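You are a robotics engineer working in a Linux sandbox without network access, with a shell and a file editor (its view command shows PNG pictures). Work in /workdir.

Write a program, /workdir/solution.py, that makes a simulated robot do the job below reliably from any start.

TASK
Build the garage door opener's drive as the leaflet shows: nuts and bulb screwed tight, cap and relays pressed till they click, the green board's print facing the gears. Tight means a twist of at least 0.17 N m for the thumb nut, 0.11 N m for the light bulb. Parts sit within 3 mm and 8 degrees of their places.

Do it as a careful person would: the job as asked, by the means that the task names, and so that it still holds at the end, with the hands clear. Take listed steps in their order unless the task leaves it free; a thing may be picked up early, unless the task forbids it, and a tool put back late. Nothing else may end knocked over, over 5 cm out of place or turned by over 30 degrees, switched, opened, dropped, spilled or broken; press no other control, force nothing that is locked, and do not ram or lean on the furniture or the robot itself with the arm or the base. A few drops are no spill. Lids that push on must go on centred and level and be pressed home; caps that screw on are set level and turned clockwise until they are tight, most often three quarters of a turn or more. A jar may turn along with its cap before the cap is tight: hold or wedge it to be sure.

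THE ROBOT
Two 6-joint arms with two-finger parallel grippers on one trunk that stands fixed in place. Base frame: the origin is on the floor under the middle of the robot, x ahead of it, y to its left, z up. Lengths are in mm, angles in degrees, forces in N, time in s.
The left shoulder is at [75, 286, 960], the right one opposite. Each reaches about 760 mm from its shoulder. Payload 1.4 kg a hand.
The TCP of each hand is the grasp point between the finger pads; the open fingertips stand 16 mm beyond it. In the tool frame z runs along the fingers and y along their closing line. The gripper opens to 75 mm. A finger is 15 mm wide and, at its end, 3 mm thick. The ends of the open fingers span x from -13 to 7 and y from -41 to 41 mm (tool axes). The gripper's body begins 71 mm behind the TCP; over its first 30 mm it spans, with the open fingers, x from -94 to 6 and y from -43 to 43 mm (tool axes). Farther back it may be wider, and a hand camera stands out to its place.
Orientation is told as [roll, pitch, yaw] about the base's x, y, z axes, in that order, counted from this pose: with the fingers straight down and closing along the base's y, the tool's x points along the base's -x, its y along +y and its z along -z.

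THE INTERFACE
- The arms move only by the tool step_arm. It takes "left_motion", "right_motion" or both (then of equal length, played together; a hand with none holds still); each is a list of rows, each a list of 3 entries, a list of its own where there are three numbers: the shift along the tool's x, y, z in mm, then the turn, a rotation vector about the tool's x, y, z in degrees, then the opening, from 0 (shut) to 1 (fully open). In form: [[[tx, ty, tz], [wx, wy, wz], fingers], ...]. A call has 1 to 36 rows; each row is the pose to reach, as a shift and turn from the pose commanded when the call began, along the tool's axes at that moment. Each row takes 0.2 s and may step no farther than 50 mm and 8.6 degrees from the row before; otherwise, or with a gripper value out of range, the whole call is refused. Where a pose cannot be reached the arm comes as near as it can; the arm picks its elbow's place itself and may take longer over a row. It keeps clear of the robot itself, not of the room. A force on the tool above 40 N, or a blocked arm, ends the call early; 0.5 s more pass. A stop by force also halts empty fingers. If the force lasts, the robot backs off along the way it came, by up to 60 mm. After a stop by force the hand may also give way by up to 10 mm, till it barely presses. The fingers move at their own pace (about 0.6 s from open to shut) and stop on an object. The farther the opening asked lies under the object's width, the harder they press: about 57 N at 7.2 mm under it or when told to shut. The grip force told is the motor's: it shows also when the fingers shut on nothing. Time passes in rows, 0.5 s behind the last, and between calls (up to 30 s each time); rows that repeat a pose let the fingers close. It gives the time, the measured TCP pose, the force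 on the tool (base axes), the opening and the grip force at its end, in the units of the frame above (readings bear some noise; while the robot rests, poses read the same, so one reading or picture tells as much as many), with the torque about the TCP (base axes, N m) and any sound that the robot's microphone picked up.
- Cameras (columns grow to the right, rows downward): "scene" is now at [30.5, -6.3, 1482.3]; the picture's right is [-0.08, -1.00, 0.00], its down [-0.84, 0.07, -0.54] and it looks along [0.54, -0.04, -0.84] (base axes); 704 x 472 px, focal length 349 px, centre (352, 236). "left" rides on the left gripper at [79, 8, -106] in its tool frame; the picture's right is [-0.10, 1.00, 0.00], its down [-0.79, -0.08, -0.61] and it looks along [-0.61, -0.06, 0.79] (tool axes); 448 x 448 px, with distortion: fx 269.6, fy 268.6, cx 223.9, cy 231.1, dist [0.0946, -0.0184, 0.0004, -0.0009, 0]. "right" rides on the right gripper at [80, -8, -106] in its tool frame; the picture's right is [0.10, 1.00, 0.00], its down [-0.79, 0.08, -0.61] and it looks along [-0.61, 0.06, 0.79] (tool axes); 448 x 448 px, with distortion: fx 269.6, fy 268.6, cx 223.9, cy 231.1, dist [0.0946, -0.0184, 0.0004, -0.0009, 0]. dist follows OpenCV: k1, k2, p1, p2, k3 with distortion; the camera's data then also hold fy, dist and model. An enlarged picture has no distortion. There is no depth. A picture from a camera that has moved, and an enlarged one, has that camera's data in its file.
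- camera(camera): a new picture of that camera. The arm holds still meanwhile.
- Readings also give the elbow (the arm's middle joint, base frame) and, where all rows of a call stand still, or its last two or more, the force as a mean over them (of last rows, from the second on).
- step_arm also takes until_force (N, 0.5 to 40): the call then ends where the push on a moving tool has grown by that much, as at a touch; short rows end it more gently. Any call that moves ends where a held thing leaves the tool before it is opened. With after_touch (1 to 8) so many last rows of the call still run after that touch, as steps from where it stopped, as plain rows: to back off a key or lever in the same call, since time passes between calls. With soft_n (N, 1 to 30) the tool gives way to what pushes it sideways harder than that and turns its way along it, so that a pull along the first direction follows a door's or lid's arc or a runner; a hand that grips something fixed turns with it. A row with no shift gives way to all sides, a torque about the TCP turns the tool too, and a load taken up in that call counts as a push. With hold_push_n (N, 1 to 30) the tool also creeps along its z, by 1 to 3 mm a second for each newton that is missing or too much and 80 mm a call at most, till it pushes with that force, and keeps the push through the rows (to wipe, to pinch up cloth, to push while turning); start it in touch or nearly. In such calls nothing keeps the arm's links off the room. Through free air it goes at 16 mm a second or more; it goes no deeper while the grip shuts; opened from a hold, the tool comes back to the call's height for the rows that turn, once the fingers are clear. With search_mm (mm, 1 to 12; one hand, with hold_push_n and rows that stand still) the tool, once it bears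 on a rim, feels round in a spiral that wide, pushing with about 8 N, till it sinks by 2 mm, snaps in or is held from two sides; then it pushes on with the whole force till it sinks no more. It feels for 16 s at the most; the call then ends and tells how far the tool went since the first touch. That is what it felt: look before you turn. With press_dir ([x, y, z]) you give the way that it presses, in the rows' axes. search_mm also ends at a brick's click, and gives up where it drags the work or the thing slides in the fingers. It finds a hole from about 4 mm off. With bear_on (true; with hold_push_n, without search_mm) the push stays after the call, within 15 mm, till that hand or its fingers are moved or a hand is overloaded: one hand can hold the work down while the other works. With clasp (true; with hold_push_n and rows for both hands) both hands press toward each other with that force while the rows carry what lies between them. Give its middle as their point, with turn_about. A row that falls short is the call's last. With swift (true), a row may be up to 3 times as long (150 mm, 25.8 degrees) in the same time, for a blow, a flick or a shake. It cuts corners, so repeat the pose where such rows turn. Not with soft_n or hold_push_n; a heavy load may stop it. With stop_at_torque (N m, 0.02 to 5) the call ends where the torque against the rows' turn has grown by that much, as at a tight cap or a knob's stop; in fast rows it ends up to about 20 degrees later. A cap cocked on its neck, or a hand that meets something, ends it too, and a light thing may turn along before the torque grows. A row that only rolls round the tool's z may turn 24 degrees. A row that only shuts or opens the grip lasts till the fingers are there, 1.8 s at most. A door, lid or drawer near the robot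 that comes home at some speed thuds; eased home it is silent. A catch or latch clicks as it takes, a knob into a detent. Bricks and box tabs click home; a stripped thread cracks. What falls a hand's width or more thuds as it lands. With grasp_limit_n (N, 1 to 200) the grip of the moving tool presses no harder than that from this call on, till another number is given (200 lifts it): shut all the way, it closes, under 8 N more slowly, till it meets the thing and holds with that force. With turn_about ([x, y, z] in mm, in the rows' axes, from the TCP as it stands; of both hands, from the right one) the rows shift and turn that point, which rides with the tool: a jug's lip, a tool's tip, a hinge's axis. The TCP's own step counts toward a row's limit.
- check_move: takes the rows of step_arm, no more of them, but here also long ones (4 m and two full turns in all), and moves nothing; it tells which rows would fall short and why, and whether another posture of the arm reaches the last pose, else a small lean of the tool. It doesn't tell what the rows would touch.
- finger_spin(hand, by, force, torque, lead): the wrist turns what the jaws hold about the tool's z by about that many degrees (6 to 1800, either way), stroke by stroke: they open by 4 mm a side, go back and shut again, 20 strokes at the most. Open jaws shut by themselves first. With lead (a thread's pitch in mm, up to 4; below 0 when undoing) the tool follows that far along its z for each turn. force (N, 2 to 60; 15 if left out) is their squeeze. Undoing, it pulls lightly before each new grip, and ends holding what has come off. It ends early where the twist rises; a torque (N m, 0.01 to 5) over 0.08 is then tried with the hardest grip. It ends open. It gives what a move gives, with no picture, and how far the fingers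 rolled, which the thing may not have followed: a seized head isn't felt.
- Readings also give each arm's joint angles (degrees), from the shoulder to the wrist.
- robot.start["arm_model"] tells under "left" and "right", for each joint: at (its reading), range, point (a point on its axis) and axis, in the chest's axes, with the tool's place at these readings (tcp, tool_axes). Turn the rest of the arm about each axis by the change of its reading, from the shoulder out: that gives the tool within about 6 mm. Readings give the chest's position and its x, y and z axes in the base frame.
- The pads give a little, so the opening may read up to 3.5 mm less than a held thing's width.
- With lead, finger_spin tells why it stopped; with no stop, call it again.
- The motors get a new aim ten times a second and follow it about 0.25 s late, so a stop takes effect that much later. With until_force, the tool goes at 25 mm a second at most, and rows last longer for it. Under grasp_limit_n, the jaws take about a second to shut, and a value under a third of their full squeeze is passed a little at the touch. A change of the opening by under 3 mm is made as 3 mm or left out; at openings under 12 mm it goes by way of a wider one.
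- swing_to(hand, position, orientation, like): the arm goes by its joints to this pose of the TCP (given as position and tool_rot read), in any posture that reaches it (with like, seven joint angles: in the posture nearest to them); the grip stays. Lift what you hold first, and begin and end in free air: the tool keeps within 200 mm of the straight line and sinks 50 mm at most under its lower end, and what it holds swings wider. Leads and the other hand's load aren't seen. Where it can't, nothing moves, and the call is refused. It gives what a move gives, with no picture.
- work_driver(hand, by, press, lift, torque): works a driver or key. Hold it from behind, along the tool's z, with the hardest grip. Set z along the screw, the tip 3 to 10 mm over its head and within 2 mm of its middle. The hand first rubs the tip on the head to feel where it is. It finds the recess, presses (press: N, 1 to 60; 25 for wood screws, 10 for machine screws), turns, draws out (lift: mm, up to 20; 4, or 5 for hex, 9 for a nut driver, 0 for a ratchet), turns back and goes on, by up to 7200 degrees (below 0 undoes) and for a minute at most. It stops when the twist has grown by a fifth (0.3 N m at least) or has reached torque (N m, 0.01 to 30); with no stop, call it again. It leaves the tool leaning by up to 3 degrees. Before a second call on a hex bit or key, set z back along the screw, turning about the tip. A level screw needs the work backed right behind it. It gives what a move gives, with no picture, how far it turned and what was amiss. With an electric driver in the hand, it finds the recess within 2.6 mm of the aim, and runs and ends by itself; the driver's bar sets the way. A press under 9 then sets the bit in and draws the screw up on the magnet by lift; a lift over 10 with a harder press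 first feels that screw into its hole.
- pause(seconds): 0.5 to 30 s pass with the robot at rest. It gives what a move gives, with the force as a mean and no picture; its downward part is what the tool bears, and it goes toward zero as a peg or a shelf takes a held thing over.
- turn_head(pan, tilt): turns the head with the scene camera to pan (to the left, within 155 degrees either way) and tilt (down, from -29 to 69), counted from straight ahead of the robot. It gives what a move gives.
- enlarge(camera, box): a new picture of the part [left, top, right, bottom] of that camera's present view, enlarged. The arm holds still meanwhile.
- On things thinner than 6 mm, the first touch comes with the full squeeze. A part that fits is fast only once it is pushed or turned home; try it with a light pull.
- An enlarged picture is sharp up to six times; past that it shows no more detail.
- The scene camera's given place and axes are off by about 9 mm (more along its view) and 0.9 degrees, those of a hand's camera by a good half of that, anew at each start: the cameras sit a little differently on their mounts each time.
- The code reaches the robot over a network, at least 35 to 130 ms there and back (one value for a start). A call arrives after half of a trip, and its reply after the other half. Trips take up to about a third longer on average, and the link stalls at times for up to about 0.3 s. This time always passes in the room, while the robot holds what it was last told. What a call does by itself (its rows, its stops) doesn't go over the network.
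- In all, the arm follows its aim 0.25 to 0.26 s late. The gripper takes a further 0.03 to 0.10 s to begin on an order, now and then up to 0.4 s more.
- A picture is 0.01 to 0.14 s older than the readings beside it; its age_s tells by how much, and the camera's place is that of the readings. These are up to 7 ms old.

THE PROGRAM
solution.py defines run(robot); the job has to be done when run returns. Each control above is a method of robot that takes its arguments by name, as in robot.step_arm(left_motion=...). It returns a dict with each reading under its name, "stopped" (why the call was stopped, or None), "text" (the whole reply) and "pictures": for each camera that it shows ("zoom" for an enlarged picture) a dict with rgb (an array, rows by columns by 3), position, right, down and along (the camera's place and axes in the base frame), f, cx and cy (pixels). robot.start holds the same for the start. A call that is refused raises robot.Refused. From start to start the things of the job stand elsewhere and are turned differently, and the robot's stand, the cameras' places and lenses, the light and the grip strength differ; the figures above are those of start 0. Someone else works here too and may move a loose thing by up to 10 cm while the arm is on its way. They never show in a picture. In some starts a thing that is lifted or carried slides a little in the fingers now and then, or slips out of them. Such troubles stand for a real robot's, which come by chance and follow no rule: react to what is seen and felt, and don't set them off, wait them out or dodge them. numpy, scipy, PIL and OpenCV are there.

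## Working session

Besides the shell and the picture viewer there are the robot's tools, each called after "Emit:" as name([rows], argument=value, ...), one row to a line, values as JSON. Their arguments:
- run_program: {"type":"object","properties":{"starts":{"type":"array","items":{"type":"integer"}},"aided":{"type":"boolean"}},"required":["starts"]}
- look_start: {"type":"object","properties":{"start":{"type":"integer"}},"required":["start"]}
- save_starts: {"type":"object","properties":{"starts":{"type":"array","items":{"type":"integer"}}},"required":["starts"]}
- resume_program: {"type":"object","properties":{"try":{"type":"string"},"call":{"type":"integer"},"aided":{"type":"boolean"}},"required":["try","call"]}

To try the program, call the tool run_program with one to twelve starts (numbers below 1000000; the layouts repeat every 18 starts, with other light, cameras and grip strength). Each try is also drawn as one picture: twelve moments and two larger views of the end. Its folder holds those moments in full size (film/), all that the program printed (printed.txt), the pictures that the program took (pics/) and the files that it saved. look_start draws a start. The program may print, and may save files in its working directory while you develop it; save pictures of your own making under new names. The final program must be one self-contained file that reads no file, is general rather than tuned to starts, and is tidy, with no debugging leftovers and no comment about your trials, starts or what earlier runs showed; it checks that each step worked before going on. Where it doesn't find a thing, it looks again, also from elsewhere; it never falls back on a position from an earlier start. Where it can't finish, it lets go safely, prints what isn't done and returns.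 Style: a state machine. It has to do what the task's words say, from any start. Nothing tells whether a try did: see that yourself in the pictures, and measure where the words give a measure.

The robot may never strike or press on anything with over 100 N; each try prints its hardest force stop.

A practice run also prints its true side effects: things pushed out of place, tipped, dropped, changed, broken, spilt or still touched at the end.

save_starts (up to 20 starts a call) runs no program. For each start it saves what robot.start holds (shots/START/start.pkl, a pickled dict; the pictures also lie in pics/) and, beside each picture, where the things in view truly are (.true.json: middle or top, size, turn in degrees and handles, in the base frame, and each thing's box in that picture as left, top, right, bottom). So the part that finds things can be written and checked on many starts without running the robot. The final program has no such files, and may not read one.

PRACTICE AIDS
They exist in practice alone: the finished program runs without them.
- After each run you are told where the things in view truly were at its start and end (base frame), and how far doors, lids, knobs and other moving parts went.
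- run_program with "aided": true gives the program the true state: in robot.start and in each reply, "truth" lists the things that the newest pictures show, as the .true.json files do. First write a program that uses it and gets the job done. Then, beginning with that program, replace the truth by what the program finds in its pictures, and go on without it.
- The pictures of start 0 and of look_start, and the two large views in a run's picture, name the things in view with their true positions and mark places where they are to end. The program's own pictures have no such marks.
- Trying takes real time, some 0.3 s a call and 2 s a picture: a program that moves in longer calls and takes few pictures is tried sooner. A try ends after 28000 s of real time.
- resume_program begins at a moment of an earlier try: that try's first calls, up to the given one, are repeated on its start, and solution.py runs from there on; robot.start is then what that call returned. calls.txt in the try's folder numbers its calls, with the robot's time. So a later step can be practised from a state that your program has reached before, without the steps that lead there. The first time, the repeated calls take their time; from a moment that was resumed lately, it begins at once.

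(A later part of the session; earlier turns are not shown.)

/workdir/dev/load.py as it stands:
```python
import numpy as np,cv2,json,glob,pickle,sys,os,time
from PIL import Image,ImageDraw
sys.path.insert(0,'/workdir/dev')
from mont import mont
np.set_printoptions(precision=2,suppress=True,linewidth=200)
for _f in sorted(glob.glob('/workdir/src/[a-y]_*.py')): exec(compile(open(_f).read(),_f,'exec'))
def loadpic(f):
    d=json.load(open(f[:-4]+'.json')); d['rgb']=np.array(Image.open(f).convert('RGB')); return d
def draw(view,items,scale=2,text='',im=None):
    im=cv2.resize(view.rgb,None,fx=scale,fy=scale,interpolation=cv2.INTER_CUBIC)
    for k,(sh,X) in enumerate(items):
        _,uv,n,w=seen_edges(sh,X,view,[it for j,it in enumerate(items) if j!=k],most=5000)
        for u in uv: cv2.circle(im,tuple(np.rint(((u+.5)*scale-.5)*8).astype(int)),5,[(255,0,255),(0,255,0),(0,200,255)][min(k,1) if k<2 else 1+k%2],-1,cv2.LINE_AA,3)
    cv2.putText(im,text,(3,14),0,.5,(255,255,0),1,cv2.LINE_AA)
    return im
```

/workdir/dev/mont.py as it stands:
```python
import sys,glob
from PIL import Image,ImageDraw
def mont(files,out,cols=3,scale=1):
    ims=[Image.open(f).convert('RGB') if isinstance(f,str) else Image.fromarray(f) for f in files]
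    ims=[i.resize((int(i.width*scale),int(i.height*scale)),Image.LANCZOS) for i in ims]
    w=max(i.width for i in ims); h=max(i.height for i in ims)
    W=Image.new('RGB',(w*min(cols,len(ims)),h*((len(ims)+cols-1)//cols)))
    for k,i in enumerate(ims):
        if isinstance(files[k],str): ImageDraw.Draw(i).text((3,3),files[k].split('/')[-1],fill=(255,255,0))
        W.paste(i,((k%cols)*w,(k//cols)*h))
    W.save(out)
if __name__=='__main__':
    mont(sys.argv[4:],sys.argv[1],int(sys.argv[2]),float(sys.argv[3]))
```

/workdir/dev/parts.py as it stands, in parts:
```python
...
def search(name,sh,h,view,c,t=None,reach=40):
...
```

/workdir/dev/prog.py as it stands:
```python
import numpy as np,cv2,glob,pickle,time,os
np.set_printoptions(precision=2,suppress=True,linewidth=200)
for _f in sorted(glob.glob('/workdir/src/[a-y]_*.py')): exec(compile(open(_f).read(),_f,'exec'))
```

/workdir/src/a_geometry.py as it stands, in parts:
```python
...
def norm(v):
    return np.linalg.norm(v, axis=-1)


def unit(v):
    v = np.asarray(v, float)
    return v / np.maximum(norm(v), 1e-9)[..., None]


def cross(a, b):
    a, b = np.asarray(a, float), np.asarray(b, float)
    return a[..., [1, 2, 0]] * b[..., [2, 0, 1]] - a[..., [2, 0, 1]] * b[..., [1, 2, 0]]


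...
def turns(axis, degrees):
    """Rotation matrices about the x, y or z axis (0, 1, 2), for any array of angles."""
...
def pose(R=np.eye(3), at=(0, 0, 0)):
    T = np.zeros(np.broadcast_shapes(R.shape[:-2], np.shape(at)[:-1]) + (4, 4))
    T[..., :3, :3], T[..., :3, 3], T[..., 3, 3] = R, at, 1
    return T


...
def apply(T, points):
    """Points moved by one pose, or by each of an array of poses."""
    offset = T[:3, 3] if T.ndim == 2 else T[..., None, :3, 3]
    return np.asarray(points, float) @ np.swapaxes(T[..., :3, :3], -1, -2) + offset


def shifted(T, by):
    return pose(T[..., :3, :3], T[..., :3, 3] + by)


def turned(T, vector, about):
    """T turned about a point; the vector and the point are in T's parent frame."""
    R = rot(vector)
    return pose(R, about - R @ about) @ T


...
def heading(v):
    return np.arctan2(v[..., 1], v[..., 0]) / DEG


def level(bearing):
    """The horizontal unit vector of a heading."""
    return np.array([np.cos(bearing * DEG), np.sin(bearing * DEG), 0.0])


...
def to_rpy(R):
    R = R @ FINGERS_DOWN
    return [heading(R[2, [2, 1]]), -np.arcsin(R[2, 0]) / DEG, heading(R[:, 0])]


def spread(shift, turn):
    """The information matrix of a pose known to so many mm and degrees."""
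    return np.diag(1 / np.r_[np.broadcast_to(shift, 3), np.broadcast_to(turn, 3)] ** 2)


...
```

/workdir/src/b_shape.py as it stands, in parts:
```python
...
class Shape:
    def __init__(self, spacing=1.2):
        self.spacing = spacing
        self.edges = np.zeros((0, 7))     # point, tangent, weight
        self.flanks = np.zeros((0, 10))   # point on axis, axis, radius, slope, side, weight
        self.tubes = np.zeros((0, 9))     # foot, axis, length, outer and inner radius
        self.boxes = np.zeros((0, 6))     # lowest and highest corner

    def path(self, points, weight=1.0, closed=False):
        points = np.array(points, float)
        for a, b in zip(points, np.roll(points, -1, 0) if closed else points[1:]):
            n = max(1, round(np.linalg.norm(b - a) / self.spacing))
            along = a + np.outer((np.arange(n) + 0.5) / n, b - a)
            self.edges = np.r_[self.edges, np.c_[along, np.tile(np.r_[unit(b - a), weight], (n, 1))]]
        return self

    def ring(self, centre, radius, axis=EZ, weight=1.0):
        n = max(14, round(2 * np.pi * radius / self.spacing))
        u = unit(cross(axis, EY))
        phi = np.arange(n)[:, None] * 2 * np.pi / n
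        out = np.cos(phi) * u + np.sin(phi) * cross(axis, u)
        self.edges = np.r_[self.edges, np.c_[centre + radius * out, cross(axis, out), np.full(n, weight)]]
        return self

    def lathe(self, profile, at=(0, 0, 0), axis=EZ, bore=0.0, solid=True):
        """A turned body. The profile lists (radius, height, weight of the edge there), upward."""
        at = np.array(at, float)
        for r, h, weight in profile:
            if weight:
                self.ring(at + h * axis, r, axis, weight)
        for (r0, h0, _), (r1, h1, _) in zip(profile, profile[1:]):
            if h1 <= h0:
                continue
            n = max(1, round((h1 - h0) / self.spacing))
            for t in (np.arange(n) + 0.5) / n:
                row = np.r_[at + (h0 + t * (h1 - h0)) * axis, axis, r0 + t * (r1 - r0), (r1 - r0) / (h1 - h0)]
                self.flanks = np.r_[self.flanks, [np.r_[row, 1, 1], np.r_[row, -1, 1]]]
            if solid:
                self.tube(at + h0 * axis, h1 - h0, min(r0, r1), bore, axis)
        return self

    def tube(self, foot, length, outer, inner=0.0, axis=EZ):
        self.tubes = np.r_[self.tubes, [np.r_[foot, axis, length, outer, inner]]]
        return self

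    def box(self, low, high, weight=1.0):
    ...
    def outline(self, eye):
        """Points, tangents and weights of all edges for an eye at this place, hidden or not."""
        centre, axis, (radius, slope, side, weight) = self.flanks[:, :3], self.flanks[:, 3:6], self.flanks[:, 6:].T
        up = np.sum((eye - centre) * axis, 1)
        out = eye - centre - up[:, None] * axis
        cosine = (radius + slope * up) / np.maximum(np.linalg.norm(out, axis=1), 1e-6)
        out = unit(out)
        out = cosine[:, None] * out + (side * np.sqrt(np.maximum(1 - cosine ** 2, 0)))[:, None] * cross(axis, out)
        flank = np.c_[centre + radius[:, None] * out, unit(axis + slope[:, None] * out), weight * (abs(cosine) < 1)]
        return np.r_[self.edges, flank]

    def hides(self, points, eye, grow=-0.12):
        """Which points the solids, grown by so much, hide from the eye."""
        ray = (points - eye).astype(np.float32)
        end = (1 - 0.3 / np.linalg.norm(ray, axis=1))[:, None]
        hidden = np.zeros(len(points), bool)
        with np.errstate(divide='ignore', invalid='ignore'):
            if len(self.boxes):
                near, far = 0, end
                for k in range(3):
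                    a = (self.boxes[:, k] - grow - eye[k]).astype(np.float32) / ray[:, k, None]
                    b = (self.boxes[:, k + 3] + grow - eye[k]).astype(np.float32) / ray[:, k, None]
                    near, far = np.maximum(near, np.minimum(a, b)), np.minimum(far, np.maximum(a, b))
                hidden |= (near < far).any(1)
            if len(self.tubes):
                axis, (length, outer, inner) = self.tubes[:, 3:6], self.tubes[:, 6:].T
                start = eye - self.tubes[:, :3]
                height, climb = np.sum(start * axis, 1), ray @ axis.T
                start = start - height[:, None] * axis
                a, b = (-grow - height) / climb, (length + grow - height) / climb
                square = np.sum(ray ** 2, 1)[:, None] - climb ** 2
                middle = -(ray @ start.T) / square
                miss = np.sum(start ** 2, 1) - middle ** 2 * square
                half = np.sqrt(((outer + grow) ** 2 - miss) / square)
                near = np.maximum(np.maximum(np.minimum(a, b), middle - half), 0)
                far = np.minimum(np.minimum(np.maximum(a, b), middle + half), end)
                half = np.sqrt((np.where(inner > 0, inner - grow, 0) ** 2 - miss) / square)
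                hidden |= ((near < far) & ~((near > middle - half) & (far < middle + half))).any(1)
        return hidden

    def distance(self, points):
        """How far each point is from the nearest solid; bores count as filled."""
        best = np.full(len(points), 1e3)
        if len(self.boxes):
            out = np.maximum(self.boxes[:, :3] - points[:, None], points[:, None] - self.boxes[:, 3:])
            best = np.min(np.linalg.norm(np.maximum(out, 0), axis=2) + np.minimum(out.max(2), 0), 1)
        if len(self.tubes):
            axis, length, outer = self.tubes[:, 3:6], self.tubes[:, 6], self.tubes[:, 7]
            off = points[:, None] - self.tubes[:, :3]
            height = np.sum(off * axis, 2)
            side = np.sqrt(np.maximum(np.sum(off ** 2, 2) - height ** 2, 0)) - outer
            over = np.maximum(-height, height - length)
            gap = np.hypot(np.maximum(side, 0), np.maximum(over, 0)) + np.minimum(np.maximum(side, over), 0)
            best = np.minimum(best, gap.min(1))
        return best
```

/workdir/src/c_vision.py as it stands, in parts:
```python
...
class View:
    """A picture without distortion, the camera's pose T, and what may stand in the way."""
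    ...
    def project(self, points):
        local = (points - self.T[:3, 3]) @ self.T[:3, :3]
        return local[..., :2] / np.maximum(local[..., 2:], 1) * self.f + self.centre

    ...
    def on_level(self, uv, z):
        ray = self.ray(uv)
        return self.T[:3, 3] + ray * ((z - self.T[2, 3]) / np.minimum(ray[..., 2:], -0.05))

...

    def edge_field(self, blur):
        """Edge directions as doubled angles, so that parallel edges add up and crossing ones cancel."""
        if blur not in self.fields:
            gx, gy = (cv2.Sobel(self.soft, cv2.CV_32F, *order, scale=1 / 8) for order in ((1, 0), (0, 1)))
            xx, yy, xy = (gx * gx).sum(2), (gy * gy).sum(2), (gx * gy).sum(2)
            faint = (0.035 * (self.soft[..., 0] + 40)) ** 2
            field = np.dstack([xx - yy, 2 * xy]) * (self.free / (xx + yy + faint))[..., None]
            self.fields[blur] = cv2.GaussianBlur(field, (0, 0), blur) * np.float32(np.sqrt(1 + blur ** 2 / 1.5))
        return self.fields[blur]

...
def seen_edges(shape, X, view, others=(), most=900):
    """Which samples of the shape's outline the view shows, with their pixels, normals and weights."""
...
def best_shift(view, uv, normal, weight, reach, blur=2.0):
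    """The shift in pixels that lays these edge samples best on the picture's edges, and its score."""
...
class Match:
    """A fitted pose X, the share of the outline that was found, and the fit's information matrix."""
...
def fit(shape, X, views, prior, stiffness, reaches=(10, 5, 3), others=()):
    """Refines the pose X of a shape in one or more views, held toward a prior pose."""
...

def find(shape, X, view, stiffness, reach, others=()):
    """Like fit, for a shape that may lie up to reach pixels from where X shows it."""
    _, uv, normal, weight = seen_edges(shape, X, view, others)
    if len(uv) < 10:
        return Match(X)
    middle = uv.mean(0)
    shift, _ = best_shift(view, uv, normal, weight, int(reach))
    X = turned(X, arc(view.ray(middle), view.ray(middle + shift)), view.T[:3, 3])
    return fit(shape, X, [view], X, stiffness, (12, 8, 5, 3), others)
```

View /tmp/a.png

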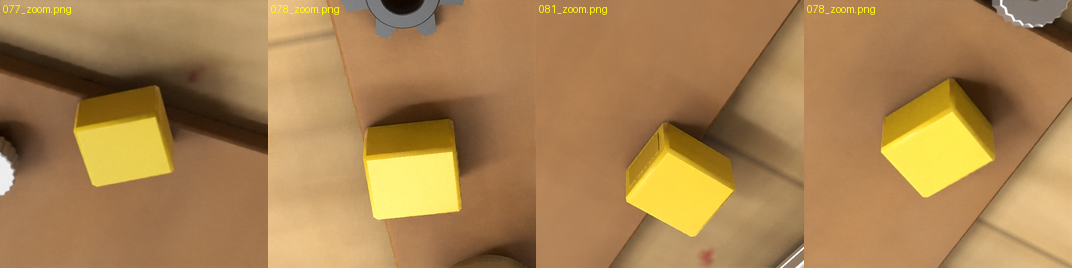

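```bash
cd /workdir; python - <<'E'
import re
s=open('src/b_shape.py').read()
s=s.replace("""self.tubes = np.zeros((0, 9))     # foot, axis, length, outer and inner radius""","""self.tubes = np.zeros((0, 10))    # foot, axis, length, outer and inner radius, radius with teeth""")
s=s.replace("""        for r, h, weight in profile:
            if weight:
                self.ring(at + h * axis, r, axis, weight)
""","""        for r, h, weight in profile:
            self.ring(at + h * axis, r, axis, weight)
""")
s=s.replace("""            if solid:
                self.tube(at + h0 * axis, h1 - h0, min(r0, r1), bore, axis)
""","""            self.tube(at + h0 * axis, h1 - h0, min(r0, r1), bore, axis, max(r0, r1))
""").replace(", bore=0.0, solid=True):",", bore=0.0):")
s=s.replace("""    def tube(self, foot, length, outer, inner=0.0, axis=EZ):
        self.tubes = np.r_[self.tubes, [np.r_[foot, axis, length, outer, inner]]]
        return self
""","""    def tube(self, foot, length, outer, inner=0.0, axis=EZ, widest=0.0):
        self.tubes = np.r_[self.tubes, [np.r_[foot, axis, length, outer, inner, max(outer, widest)]]]
        return self

    def teeth(self, count, root, tip, height, bore):
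        corners = [r * level(360 * (k + d) / count) for k in range(count)
                   for r, d in ((root, -0.37), (tip, -0.13), (tip, 0.13), (root, 0.37))]
        fine, self.spacing = self.spacing, min(3.0, 60 / count)
        for z in (0, height):
            self.path(np.array(corners) + z * EZ, 0.5, closed=True)
        self.spacing = 4.5
        for corner in corners[1::4] + corners[2::4]:
            self.path([corner, corner + height * EZ], 0.5)
        self.spacing = fine
        return self.tube((0, 0, 0), height, root, bore, widest=tip)
""")
s=s.replace("self.tubes[:, 3:6], self.tubes[:, 6:].T","self.tubes[:, 3:6], self.tubes[:, 6:9].T")
s=s.replace("self.tubes[:, 6], self.tubes[:, 7]","self.tubes[:, 6], self.tubes[:, 9]")
s=s.replace("""        return np.r_[self.edges, flank]
""","""        return np.r_[self.edges, flank]

    def hulls(self):
        \"\"\"For each solid, points whose convex hull it is.\"\"\"
        phi = np.arange(14)[:, None] * 2 * np.pi / 14
        for row in self.tubes:
            u = unit(cross(row[3:6], EY))
            rim = row[:3] + (row[7] + row[9]) / 2 * (np.cos(phi) * u + np.sin(phi) * cross(row[3:6], u))
            yield np.r_[rim, rim + row[6] * row[3:6]]
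        for row in self.boxes:
            yield np.array(list(itertools.product(*row.reshape(2, 3).T)))
""")
open('src/b_shape.py','w').write(s)

s=open('src/c_vision.py').read()
s=s.replace("""    def edge_field(self, blur):""","""    def scale(self, point):
        \"\"\"Pixels for each millimetre at that point.\"\"\"
        return self.f / max((point - self.T[:3, 3]) @ self.T[:3, 2], 20)

    def silhouette(self, shape, X, grow=0):
        mask = np.zeros_like(self.free)
        for points in shape.hulls():
            corners = np.rint(self.project(apply(X, points)).clip(-9999, 9999)).astype(np.int32)
            cv2.fillConvexPoly(mask, cv2.convexHull(corners), 1)
        return cv2.dilate(mask, np.ones((2 * grow + 1, 2 * grow + 1), np.uint8))

    def tones(self):
        \"\"\"Logarithms of red over green, of green over blue, and of the brightness.\"\"\"
        r, g, b = np.moveaxis(np.log(cv2.GaussianBlur(self.rgb.astype(np.float32), (0, 0), 0.8) + 8), 2, 0)
        return np.dstack([r - g, g - b, (r + g + b) / 3])

    def colours(self, wood):
        \"\"\"Masks of the parts' colours, judged against the hue of the bench's wood.\"\"\"
        tones = self.tones()
        a, b, light = np.moveaxis(tones - np.r_[wood, np.percentile(tones[..., 2], 70)].astype(np.float32), 2, 0)
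        yellow = (b - 1.8 * a > 0.33) & (a > -0.25) & (b > 0.05)
        red, green, blue = a - b > 0.55, (a < -0.3) & (b > -0.15), b < -0.55
        grey = (b < -0.14) & ~(red | green | blue)
        return dict(yellow=yellow, red=red, green=green, blue=blue, light=grey & (light > -0.65),
                    dark=grey & (light < -0.6), orange=(a + b > 0.3 - 0.25 * light) & (b > 0.12) & ~yellow)

    def edge_field(self, blur):""")
s=s[:s.index("def find(")]+'''def search(shape, poses, view, stiffness, reach, others=(), best=3):
    """Fits of a shape that lies in about one of these poses, up to reach pixels from where they show."""
    tried = []
    for X in poses:
        _, uv, normal, weight = seen_edges(shape, X, view, others, 900 if len(poses) < 6 else 250)
        shift, score = best_shift(view, uv, normal, weight, int(reach))
        if score > 0:
            middle = uv.mean(0)
            tried.append((score, turned(X, arc(view.ray(middle), view.ray(middle + shift)), view.T[:3, 3])))
    tried.sort(key=lambda entry: -entry[0])
    matches = [fit(shape, X, [view], X, stiffness, (10, 7, 5, 3), others) for _, X in tried[:best]]
    return sorted(matches, key=lambda match: -match.score) or [Match(poses[0])]


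def peaks(mask, size, count):
    """The pixels around which most of a mask lies, for things of about this size."""
    density = cv2.GaussianBlur(mask.astype(np.float32), (0, 0), size / 3)
    found = []
    for _ in range(count):
        _, most, _, where = cv2.minMaxLoc(density)
        if most < 0.12:
            break
        found.append((most, np.array(where, float)))
        cv2.circle(density, where, int(size), 0, -1)
    return found
'''
open('src/c_vision.py','w').write(s)
E
cat > src/d_things.py <<'E'
# ---------------------------------------------------------------------------------------------
# The kit. Parts have their origin in the middle of their underside; the chassis has it on the
# bench, with x toward the motor and y toward the board
# ---------------------------------------------------------------------------------------------
FLOOR = 6.8
BOSS, STUB, CUP, SOCKET = (-45.0, -4.9), (-45.1, -51.8), (26.1, -52.1), (-99.1, 60.5)
STUDS, RELAY_SOCKETS = [(-89.2, -4.8), (-1.0, -4.9)], [(72.15, -52.3), (106.15, -52.3)]
GUIDES = [(-54.2, 72.3), (4.3, 72.3)]
TRAY_TOP = 12.0


def chassis_shape():
    shape = Shape(2.5).box((-125, -85, 0), (125, 85, FLOOR), 0)
    for side in (-1, 1):
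        shape.path([(-122, 85 * side, FLOOR), (122, 85 * side, FLOOR)], 0.5)
        shape.box((124 * side - 1, -85, 0), (124 * side + 1, 85, 13.6), 0)
        shape.path([(125 * side, -85, 13.6), (125 * side, 85, 13.6)], 0.4)
    shape.path([(-113.4, -75, 7), (-63.2, -75, 7), (-63.2, -48.9, 7), (-113.4, -48.9, 7)], 0.7, closed=True)
    motor = [(31.9, 30.7, 0.6), (31.9, 44.2, 0), (36, 44.2, 0.6), (36, 96.6, 0.6), (31.9, 96.6, 0), (31.9, 110.1, 0.6)]
    shape.lathe(motor, (0, 34.9, 46.3), EX).box((44.7, 10.4, FLOOR), (96, 54.2, 20), 0.4)
    shape.spacing = 1.5
    shape.lathe([(4.4, -24, 0), (4.4, 30.7, 0)], (0, 34.9, 46.3), EX).tube((-64, 34.9, 46.3), 38, 9.5, 0, EX)
    shape.box((-75.9, 27.9, FLOOR), (-69.3, 41, 54.6), 0.7)
    for at, outer, inner, top in ((BOSS, 14.86, 9.96, 24.2), (CUP, 20.8, 18, 25.8), (SOCKET, 17, 13.4, 35.15)):
        shape.lathe([(outer, FLOOR, 1), (outer, top, 1)], (*at, 0), bore=inner).ring((*at, top), inner)
    for at in STUDS:
        shape.lathe([(3.9, FLOOR, 1), (3.9, 95.8, 0), (2.9, 97, 1)], (*at, 0))
    shape.lathe([(6.9, FLOOR, 1), (6.9, 39.5, 1), (3.85, 39.5, 0), (3.85, 62.7, 0), (2.8, 63.9, 1)], (*STUB, 0))
    for x, y in RELAY_SOCKETS:
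        shape.box((x - 13.66, y - 16.6, FLOOR), (x + 13.66, y + 16.6, 14.2), 0.7)
        for side in (-1, 1):
            shape.box((x + 12.08 * side - 1.58, y - 13.5, 12), (x + 12.08 * side + 1.58, y + 13.5, 21.6), 0)
            shape.box((x - 10.5, y + 15.05 * side - 1.55, 12), (x + 10.5, y + 15.05 * side + 1.55, 21.6), 0)
            shape.path([(x + 13.66 * side, y - 13.5, 21.6), (x + 13.66 * side, y + 13.5, 21.6)])
            shape.path([(x - 10.5, y + 16.6 * side, 21.6), (x + 10.5, y + 16.6 * side, 21.6)])
    for x, y in GUIDES:
        shape.box((x - 4.1, y - 4.1, FLOOR), (x + 4.1, y + 4.1, 32.6), 0.6)
    return shape


def tray_shapes(side):
    """A tray with all its holders, and those solids of it on which parts rest."""
    whole, bearing = (Shape(4).box((-110, -120, 0), (110, 120, TRAY_TOP), 0.6) for _ in range(2))
    whole.spacing = 2
    if side == 'left':
        whole.lathe([(13, TRAY_TOP, 0.5), (13, 29, 0.5)], (-72, 84, 0), bore=6.5)
        for x in (0.5, 72.5):
            whole.lathe([(4.6, TRAY_TOP, 0), (4.6, 21.3, 1)], (x, -84.5, 0))
        for x, shape in itertools.product((-62, -18), (whole, bearing)):
            shape.box((x - 5, -18, TRAY_TOP), (x + 5, 18, 21), 0)
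    else:
        whole.lathe([(20.7, TRAY_TOP, 0.5), (20.7, 27.8, 1)], (78.4, 84.6, 0), bore=14)
        for x, y in itertools.product((-27.2, 27.2), (79.9, 88.6)):
            whole.box((x - 4.6, y - 2.4, TRAY_TOP), (x + 4.6, y + 2.4, 36), 0.3)
    return whole, bearing


CHASSIS = chassis_shape()
LEAFLET = Shape(6).box((-214, 0, 0), (214, 3, 303), 0).path(
    [(-214, 0, 0), (214, 0, 0), (214, 0, 303), (-214, 0, 303)], closed=True)
LEAFLET_LEAN = turns(0, -31)
GRIP_POINT = np.array([-0.5, 0.0, 9.0])


def tilts(*rings):
    """Orientations with the axis tilted: each ring gives a tilt and in how many directions."""
    return [rot(level(360 * k / count) * tilt) for tilt, count in rings for k in range(count)]


ANY_WAY = tilts((0, 1), (180, 1), (22, 8), (42, 12), (76, 14), (98, 14), (150, 10))
STANDING_OR_LYING = tilts((0, 1), (180, 1), (20, 8), (84, 30))
FLAT = list(turns(2, np.arange(0, 180, 7.5)))
ON_ANY_FACE = [turns(2, yaw) @ face for yaw in range(0, 180, 15)
               for face in (turns(1, 90), turns(1, 68), turns(1, 112), turns(0, 90), np.eye(3))]


class Kind:
    """A kind of part. A grip is its azimuth, the width there, its height on the axis and a cost. The
    part fits its place after any turn by spin, and its edges repeat after a turn by pitch."""

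    def __init__(self, name, colour, count, shape, rests, grips, spin=15, pitch=0, reversible=False, squeeze=200):
        self.name, self.colour, self.count, self.shape, self.rests = name, colour, count, shape, rests
        self.grips, self.pitch, self.reversible, self.squeeze = grips, pitch, reversible, squeeze
        self.spins = pose(turns(2, np.arange(0, 360, spin)))
        skin = np.concatenate(list(shape.hulls()))
        self.height, self.width = skin[:, 2].max(), 2 * norm(skin[:, :2]).max()
        self.middle = EZ * self.height / 2
        self.flip = pose(turns(0, 180), 2 * self.middle)
        self.skin = shape.edges[::max(1, len(shape.edges) // 120), :3]

    def at(self, R, middle):
        """The pose with this orientation and this middle."""
        return pose(R, middle - R @ self.middle)


def turned_part(profile, bore=0.0, mouths=(), spacing=1.2):
    shape = Shape(spacing).lathe(profile, bore=bore)
    for radius, height in mouths:
        shape.ring(height * EZ, radius)
    return shape


def gear_shape(count, root, tip, rim, hub, height, bore):
    hub = turned_part([(hub, rim, 0.6), (hub, height, 1)], bore, [(bore + 0.1, 0), (bore + 0.1, height)])
    return hub.teeth(count, root, tip, rim, bore)


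def plate_shape():
    shape = Shape(1.5).box((-59, -16, 0), (59, 16, 5))
    for (x, radius), z in itertools.product(((-44.1, 4.7), (0, 10), (44.1, 4.7)), (0, 5)):
        shape.ring((x, 0, z), radius)
    return shape


def board_shape():
    shape = Shape(1.5).box((-30, -0.8, 0), (30, 0.8, 56))
    return shape.box((6.9, -7.1, 8.2), (21.3, -0.8, 21.2), 0.6).box((-20, -3.5, 9.2), (-0.6, -0.8, 19.5), 0.4)


def bulb_shape():
    globe = [(22 * np.cos(a * DEG), 52 + 22 * np.sin(a * DEG), 0) for a in range(-30, 91, 15)]
    return turned_part([(9, 0, 0.7), (11.8, 3, 0), (11.8, 21.4, 0.7), (12.65, 22.4, 0), (15.55, 32, 0)] + globe, spacing=1.5)


BUSHING = Kind('bushing', 'orange', 2, turned_part(
    [(9.4, 0, 1), (9.4, 12.3, 0.6), (13, 12.3, 1), (13, 17, 1)], 6.5, [(7.4, 0), (7.4, 17)]), ANY_WAY,
    [(0, 26, 16, 0), (0, 26, 18.5, 1), (0, 18.8, 2, 1), (0, 18.8, -0.5, 2)])
SHAFT = Kind('shaft', 'light', 1, turned_part(
    [(4.25, 0, 1), (5.75, 1.5, 0), (5.75, 21.3, 0.6), (8.8, 21.3, 1), (8.8, 26.3, 1), (5.75, 26.3, 0.6),
     (5.75, 102.5, 0.6), (4.25, 104, 1)], spacing=1.5), STANDING_OR_LYING,
    [(0, 11.5, 80, 0), (0, 11.5, 94, 0.5), (0, 11.5, 48, 1)])
DRIVE_GEAR = Kind('drive gear', 'light', 1, gear_shape(32, 26.1, 29, 14, 12.5, 28, 6.35), ANY_WAY,
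                  [(0, 25, 26.5, 0), (0, 25, 28.5, 1), (0, 58, 3, 4)], pitch=11.25)
LIMIT_GEAR = Kind('limit gear', 'orange', 1, gear_shape(18, 14.1, 17, 10, 8.3, 22, 4.35), ANY_WAY,
                  [(0, 16.6, 22.5, 0), (0, 34, 11, 3), (0, 34, 1, 4)], pitch=20)
SPROCKET = Kind('sprocket', 'dark', 1, gear_shape(8, 14.1, 20, 4.5, 10.8, 16, 6.4), ANY_WAY,
                [(0, 21.6, 17, 0), (0, 40, -1, 6)], pitch=45)
SPACER = Kind('spacer', 'dark', 2, turned_part([(8.1, 0, 1), (8.1, 70, 1)], 4.6, [(4.6, 0), (4.6, 70)], 1.5),
              STANDING_OR_LYING, [(0, 16.2, 60, 0), (0, 16.2, 45, 1), (0, 16.2, 20, 2)], reversible=True)
PLATE = Kind('plate', 'blue', 1, plate_shape(), FLAT, [(0, 32, 5, 0), (0, 32, 7, 1)], spin=180, reversible=True)
NUT = Kind('thumb nut', 'light', 2, turned_part(
    [(7.9, 0, 1), (7.9, 3.9, 0.6), (12.2, 3.9, 0.7), (12.2, 14, 1)], 4.45, [(5, 0), (4.45, 14)]), ANY_WAY,
    [(0, 24.4, 12.5, 0), (0, 24.4, 16, 1.5), (0, 24.4, 3, 1.5)])
CAP = Kind('cap', 'red', 1, turned_part([(10, 0, 1), (10, 13.5, 0.8)], mouths=[(7.1, 0)]), ANY_WAY,
           [(0, 20, 13, 0), (0, 20, 15.5, 1.5), (0, 20, 1, 0.5), (0, 20, -2, 2)])
BOARD = Kind('board', 'green', 1, board_shape(), list(turns(2, np.arange(0, 360, 12))),
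             [(90, 60, 47, 0), (270, 60, 47, 0), (0, 1.6, 50, 2), (180, 1.6, 50, 2)], spin=360)
CAPACITOR = Kind('capacitor', 'light', 1, turned_part(
    [(17, 0, 1), (17, 58.3, 0.7), (16, 58.3, 0), (16, 59.6, 1)], spacing=1.5).tube((0, 0, 59.6), 9.4, 0.1, widest=8),
    STANDING_OR_LYING, [(0, 34, 48, 0), (0, 34, 32, 0.5), (0, 34, 16, 1)])
RELAY = Kind('relay', 'yellow', 2, Shape().box((-9.9, -12.7, 0), (9.9, 12.7, 29.6)), ON_ANY_FACE,
             [(azimuth, width, height, cost) for azimuth, width in ((0, 26), (90, 20))
              for height, cost in ((23, 0), (28, 1), (7, 0.5), (2, 1.5))], spin=180)
BULB = Kind('bulb', 'light', 1, bulb_shape(), tilts((0, 1), (79, 24), (62, 16)),
            [(0, 44, 52, 0), (0, 23.6, 11, 2)], squeeze=25)
KINDS = [PLATE, BOARD, RELAY, CAP, LIMIT_GEAR, BUSHING, DRIVE_GEAR, BULB, CAPACITOR, SPACER, SPROCKET, SHAFT, NUT]


class Step:
    """A part and its seat in the chassis. It is guided from entry mm over the seat on."""

    def __init__(self, name, kind, at, height, entry, click=False, twist=0.0):
        self.name, self.kind, self.seat = name, kind, pose(at=(*at, height))
        self.entry, self.click, self.twist = entry, click, twist


STEPS = [
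    Step('lower bushing', BUSHING, BOSS, 11.9, 12.3),
    Step('shaft', SHAFT, BOSS, 7.6, 21.3),
    Step('limit gear', LIMIT_GEAR, STUB, 39.5, 24.4),
    Step('drive gear', DRIVE_GEAR, BOSS, 33.9, 77.7),
    Step('first spacer', SPACER, STUDS[0], FLOOR, 90.2),
    Step('second spacer', SPACER, STUDS[1], FLOOR, 90.2),
    Step('plate', PLATE, BOSS, 76.8, 34.8),
    Step('upper bushing', BUSHING, BOSS, 69.5, 42.1),
    Step('first thumb nut', NUT, STUDS[0], 81.8, 15.2, twist=0.17),
    Step('second thumb nut', NUT, STUDS[1], 81.8, 15.2, twist=0.17),
    Step('sprocket', SPROCKET, BOSS, 86.5, 25.1),
    Step('cap', CAP, BOSS, 102.5, 9.1, click=True),
    Step('board', BOARD, np.mean(GUIDES, 0), FLOOR, 25.8),
    Step('capacitor', CAPACITOR, CUP, FLOOR, 19.0),
    Step('first relay', RELAY, RELAY_SOCKETS[0], 14.2, 7.4, click=True),
    Step('second relay', RELAY, RELAY_SOCKETS[1], 14.2, 7.4, click=True),
    Step('bulb', BULB, SOCKET, 15.0, 20.2, twist=0.11),
]


# ---------------------------------------------------------------------------------------------
# The hand, in the tool's axes
# ---------------------------------------------------------------------------------------------
FULLY_OPEN = 75.0
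FINGER = np.array([  # z, the back edge's x, and how far the inner and outer face lie beyond the pad
    (16, -4, 0.5, 2.5), (14.5, -6.3, 0.15, 2.75), (-13, -30.2, 1.1, 7.8), (-45, -56, 3, 21.3), (-65, -72, 3, 27.5)])
FINGER_FRONT = 6.5


def finger_section(z):
    return [np.interp(-z, -FINGER[:, 0], column) for column in FINGER[:, 1:].T]


def finger_outline():
    """Edges of the open fingers as the hand's camera sees them."""
    shape = Shape(1.0)
    for side in (-1, 1):
        def corners(*points):
            return [(x, side * (FULLY_OPEN / 2 + y), z) for x, y, z in points]
        shape.path(corners(*[(FINGER_FRONT, outer, z) for z, _, _, outer in FINGER[1:]]))
        shape.path(corners((-6.3, 0.15, 14.5), (-36.75, 1.4, -20.5)))
        shape.path(corners((5, 0.75, 16), (-4, 0.55, 16)), 3)
        shape.path(corners((FINGER_FRONT, 0.3, 0), (FINGER_FRONT, 3.05, -45)), 0.3)
    return shape


def finger_solids(gap):
    """What hides things from the hand's camera."""
    shape = Shape().box((-100, -70, -100), (8, 70, -60), 0)
    levels = [16.5, 9, 0, -12, -26, -42, -60]
    for side, (far, near) in itertools.product((-1, 1), zip(levels, levels[1:])):
        back, _, outer = finger_section(near)
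        low, high = sorted([side * (gap / 2 + 0.6), side * (gap / 2 + outer + 1)])
        shape.box((back - 0.5, low, near), (FINGER_FRONT + 0.5, high, far), 0)
    return shape


def hand_spheres(gap):
    """Spheres that cover fingers, gripper, camera and wrist: rows of x, y, z and radius."""
    rows = [(x, y, -88, 22) for x in (-76, -44, -12) for y in (-40, 0, 40)]
    rows += [(-44, 0, -130, 45), (-44, 0, -180, 45), (-44, 0, -240, 52), (84, 0, -112, 26), (45, 0, -125, 18)]
    for side, z in itertools.product((-1, 1), (14.5, 10, 4.5, -2, -10, -20, -33, -48, -63)):
        back, inner, outer = finger_section(z)
        radius = max(1.5, (outer - inner) / 2)
        count = int(np.clip((FINGER_FRONT - back) / (2.2 * radius), 3, 5))
        for x in np.linspace(back + 0.8 * radius, FINGER_FRONT - 0.8 * radius, count):
            rows.append((x, side * (gap / 2 + inner + radius), z, radius))
    return np.array(rows)
E
cat > src/f_world.py <<'E'
# ---------------------------------------------------------------------------------------------
# The bench as the scene camera shows it
# ---------------------------------------------------------------------------------------------
class Trouble(Exception):
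    """A step did not work out as it should."""


class Thing:
    def __init__(self, shape, X, kind=None):
        self.shape, self.X, self.kind = shape, X, kind
        skin = np.concatenate(list(shape.hulls()))
        self.bounds = np.array([skin.min(0) - 3, skin.max(0) + 3])

    @property
    def middle(self):
        return apply(self.X, self.bounds.mean(0))

    def distance(self, points, beyond):
        """The points' distances, worked out exactly only where they may be under beyond."""
        local = apply(inv(self.X), points)
        found = np.maximum(self.bounds[0] - local, local - self.bounds[1]).max(1)
        near = np.flatnonzero(found < beyond)
        for batch in np.array_split(near, len(near) // 4000 + 1):
            found[batch] = self.shape.distance(local[batch])
        return found


def levelled(X, z):
    """A pose set upright on the level z."""
    return pose(turns(2, heading(X[:3, 0])), (X[0, 3], X[1, 3], z))


def zoom_box(uv, size):
    """The box of a picture's shape and within it that holds these pixels."""
    width = np.clip((np.ptp(uv, axis=0) / size).max(), 1 / 6, 1) * size
    low = np.clip((uv.min(0) + uv.max(0) - width) / 2, 0, size - width)
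    return [int(round(value)) for value in np.r_[low, low + width]]


class World:
    HEAD_POSES = [(0, 57), (8, 52), (-8, 62)]
    ZONES = dict(left=((290, -20), (740, 620)), right=((290, -620), (770, 30)))

    def __init__(self, robot):
        self.robot = robot
        self.table = 740.0
        self.chassis = self.leaflet = self.camera = self.wood = None
        self.correction = np.eye(4)
        self.trays, self.bearings, self.loose, self.placed = [], [], [], {}

    def fixtures(self):
        return [thing for thing in (self.chassis, self.leaflet, *self.trays, *self.placed.values()) if thing]

    def things(self, skip=None):
        return [thing for thing in self.fixtures() + self.loose if thing is not skip]

    def in_the_way(self, view, point, skip=None):
        """The things that may hide what is around a point, as shapes with poses."""
        ray = unit(point - view.T[:3, 3])
        line = point - np.outer(np.arange(0, 200, 20), ray)
        return [(thing.shape, thing.X) for thing in self.things(skip) if thing.distance(line, 0).min() < 60]

    def clearance(self, poses, spheres, skip=None, enough=20):
        """For each pose, how far the spheres that ride on it stay from everything."""
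        points = apply(poses, spheres[:, :3]).reshape(-1, 3)
        radii = np.tile(spheres[:, 3], len(poses))
        found = points[:, 2] - self.table
        for thing in self.things(skip):
            found = np.minimum(found, thing.distance(points, radii + enough))
        return (found - radii).reshape(len(poses), len(spheres)).min(1)

    # The scene camera

    def turn_head(self, pan, tilt):
        self.robot.turn_head(pan=pan, tilt=tilt)
        self.camera = View(self.robot.camera(camera='scene')['pictures']['scene'])
        self.correction = np.eye(4)

    def look(self, points):
        """An enlarged picture that holds these points."""
        uv = self.camera.project(apply(inv(self.correction), points))
        box = zoom_box(uv, np.array(self.camera.free.shape[::-1]))
        view = View(self.robot.enlarge(camera='scene', box=box)['pictures']['zoom'])
        view.T = self.correction @ view.T
        return view

    def look_at(self, point, radius):
        return self.look(point + radius * np.r_[np.eye(3), -np.eye(3)])

    def look_over(self, low, high):
        return self.look(np.array(list(itertools.product(*zip(low, high), (self.table, self.table + 90)))))

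    # The fixtures

    def find_chassis(self, overview):
        grey = overview.colours(self.wood)
        ground = overview.on_level(np.dstack(np.indices(overview.free.shape)[::-1]), self.table + 20)
        grey = (grey['light'] | grey['dark']) & (abs(ground[..., 0] - 490) < 170) & (abs(ground[..., 1]) < 380)
        for _, uv in peaks(grey, 200 * overview.scale(np.array([500, 0, self.table])), 3):
            at = overview.on_level(uv, self.table + 20) - 20 * EZ
            view = self.look_at(at + 20 * EZ, 165)
            poses = [pose(R, at) for R in turns(2, np.arange(0, 360, 8))]
            match = search(CHASSIS, poses, view, spread(25, (2, 2, 6)), 60 * view.scale(at))[0]
            if match.score > 0.4:
                return self.refit_chassis(match.X)
        return None

    def refit_chassis(self, X):
        view = self.look(apply(X, list(itertools.product((-135, 135), (-95, 95), (0, 80)))))
        others = [(thing.shape, thing.X) for thing in self.placed.values()]
        match = search(CHASSIS, [X], view, spread(15, 3), 12, others)[0]
        match = fit(CHASSIS, match.X, [view], match.X, spread(15, 3), (5, 3, 3), others)
        return match.X if match.score > 0.55 else None

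    def level_on(self, X):
        """Sets the camera's pose right, given that the chassis, seen at X, stands level."""
        self.table = X[2, 3]
        self.chassis = Thing(CHASSIS, levelled(X, self.table))
        self.correction = self.chassis.X @ inv(X) @ self.correction

    def find_leaflet(self):
        view = self.look(np.array([(680, -380, self.table), (680, 380, self.table), (950, 0, self.table + 290)]))
        poses = [pose(turns(2, yaw) @ LEAFLET_LEAN, (700, y, self.table)) for yaw in (-94, -88, -82) for y in (-90, 0, 90)]
        match = search(LEAFLET, poses, view, spread((40, 40, 3), (3, 3, 5)), 70)[0]
        self.leaflet = Thing(LEAFLET, match.X) if match.score > 0.4 else None

    def find_tray(self, side, view):
        whole, bearing = tray_shapes(side)
        low, high = self.ZONES[side]
        poses = [pose(turns(2, yaw), (500, y, self.table))
                 for yaw in np.arange(-99, -80, 3) for y in np.linspace(low[1] + 190, high[1] - 190, 3)]
        others = [(CHASSIS, self.chassis.X)]
        match = search(whole, poses, view, spread((20, 20, 1), (0.3, 0.3, 3)), 90, others)[0]
        if match.score > 0.3:
            self.trays.append(Thing(whole, levelled(match.X, self.table)))
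            self.bearings.append(Thing(bearing, self.trays[-1].X))
        return match.score > 0.3

    def find_fixtures(self):
        overview = self.look_over((330, -480), (700, 480))
        self.wood = np.median(overview.tones()[..., :2], (0, 1))
        X = self.find_chassis(overview)
        if X is None:
            return False
        self.level_on(X)
        self.find_leaflet()
        self.trays, self.bearings = [], []
        return all([self.find_tray(side, self.look_over(*zone)) for side, zone in self.ZONES.items()])

    # The loose parts

    def rested(self, kind, X, eye):
        """The pose slid along the line of sight until the part rests on something."""
        ray = unit(apply(X, kind.middle) - eye)
        slides = np.outer(np.arange(-60, 90, 0.75), ray)
        points = (apply(X, kind.skin) + slides[:, None]).reshape(-1, 3)
        gap = points[:, 2] - self.table
        for thing in self.bearings:
            gap = np.minimum(gap, thing.distance(points, 1))
        return shifted(X, slides[np.argmax(gap.reshape(len(slides), -1).min(1) < 0)])

    def judge(self, kind, match, view, colour, others):
        """How well a fit agrees with the picture's edges and colours."""
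        inside = view.silhouette(kind.shape, match.X)
        rim = cv2.dilate(inside, np.ones((9, 9), np.uint8)) > cv2.dilate(inside, np.ones((3, 3), np.uint8))
        for shape, X in others:
            rim &= view.silhouette(shape, X) == 0
        filled = np.sum(colour & (inside > 0)) / max(inside.sum(), 1)
        return match.score + 0.5 * min(filled, 0.8) - 0.5 * np.sum(colour & rim) / max(rim.sum(), 1)

    def identify(self, kind, view, uv, skip=None):
        """The best pose for a part of this kind near a pixel, and its merit."""
        middle = view.on_level(uv, self.table + TRAY_TOP + min(kind.height, kind.width) / 2)
        others = self.in_the_way(view, middle, skip)
        others = [(shape, X) for shape, X in others if all(X is not tray.X for tray in self.trays)]
        poses = [self.rested(kind, kind.at(R, middle), view.T[:3, 3]) for R in kind.rests]
        reach = (8 + 0.4 * max(kind.height, kind.width)) * view.scale(middle)
        stiffness = spread(6, 8)
        matches = search(kind.shape, poses, view, stiffness, reach, others, best=5)
        if kind.pitch:
            poses = [match.X @ pose(turns(2, kind.pitch * k / 3)) for match in matches[:2] for k in range(3)]
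            matches += search(kind.shape, poses, view, stiffness, 4, others)
        colour = view.colours(self.wood)[kind.colour]
        merit, X = max(((self.judge(kind, match, view, colour, others), match.X) for match in matches), key=lambda e: e[0])
        if kind.reversible and X[2, 2] < 0:
            X = X @ kind.flip
        return merit, self.rested(kind, X, view.T[:3, 3])

    def find_parts(self, wanted):
        """Looks the bench over for the loose parts; wanted tells how many of each kind are missing."""
        views = [self.look_over(*zone) for zone in self.ZONES.values()]
        masks = [view.colours(self.wood) for view in views]
        for kind in KINDS:
            for _ in range(wanted.get(kind, 0)):
                seeds = []
                for view, mask, (low, high) in zip(views, masks, self.ZONES.values()):
                    ground = view.on_level(np.dstack(np.indices(view.free.shape)[::-1]), self.table + 20)[..., :2]
                    fresh = mask[kind.colour] & np.all((ground > low) & (ground < np.add(high, (60, 0))), 2)
                    for thing in self.things():
                        if thing not in self.trays:
                            fresh &= view.silhouette(thing.shape, thing.X, 2) == 0
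                    size = np.sqrt(kind.width * max(kind.height, kind.width / 3)) * view.scale(self.chassis.middle)
                    seeds += [(density, view, uv) for density, uv in peaks(fresh, size, 5)]
                found = []
                for _, view, uv in sorted(seeds, key=lambda seed: -seed[0])[:7]:
                    found.append(self.identify(kind, view, uv))
                    if found[-1][0] > 1.05:
                        break
                merit, X = max(found, key=lambda entry: entry[0], default=(0, None))
                print(kind.name, [round(f[0], 2) for f in found])
                if merit > 0.6:
                    self.loose.append(Thing(kind.shape, X, kind))
E
sed -i 's/^import numpy as np,cv2,/import itertools,enum,functools,numpy as np,cv2,/' dev/load.py dev/prog.py
cat > solution.py <<'E'
import sys
sys.path.insert(0,'/workdir/dev')
from prog import *
def run(robot):
    for side,s in(('left',1),('right',-1)):
        robot.swing_to(hand=side,position=[230,480*s,960],orientation=[float(x) for x in to_rpy(aim(30*s,0))])
    robot.turn_head(pan=0,tilt=57)
    p=robot.camera(camera='scene')['pictures']['scene']
    # a mosaic at six times, to replay any zoom offline
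    for top in range(80,400,76):
        for left in range(70,620,113):
            robot.enlarge(camera='scene',box=[left,top,left+118,top+79])
E
python - <<'E'
import sys; sys.path.insert(0,'/workdir/dev')
from load import *
for s in range(9):
    v=View(loadpic(f'/workdir/runs/008_start{s}/pics/004_scene.png')); print(v.f, v.project(np.array([(290,620,740),(290,-620,740),(770,-620,830),(950,0,1030.),(700,0,740)])).round().ravel())
E
```

```text
349.4 [ 67. 322. 635. 321. 579. 138. 351.  28. 351. 180.]
264.5 [137. 300. 566. 300. 525. 162. 352.  78. 352. 193.]
284.0 [121. 306. 582. 306. 537. 157. 351.  67. 351. 191.]
336.1 [ 79. 317. 624. 317. 571. 141. 352.  34. 352. 181.]
305.3 [104. 309. 600. 310. 552. 150. 352.  53. 352. 186.]
276.2 [127. 303. 576. 303. 532. 159. 352.  71. 352. 192.]
324.6 [ 88. 316. 615. 315. 563. 146. 351.  43. 351. 184.]
364.3 [ 56. 326. 647. 325. 589. 135. 351.  19. 351. 178.]
284.4 [121. 305. 583. 306. 537. 157. 352.  67. 352. 191.]
```

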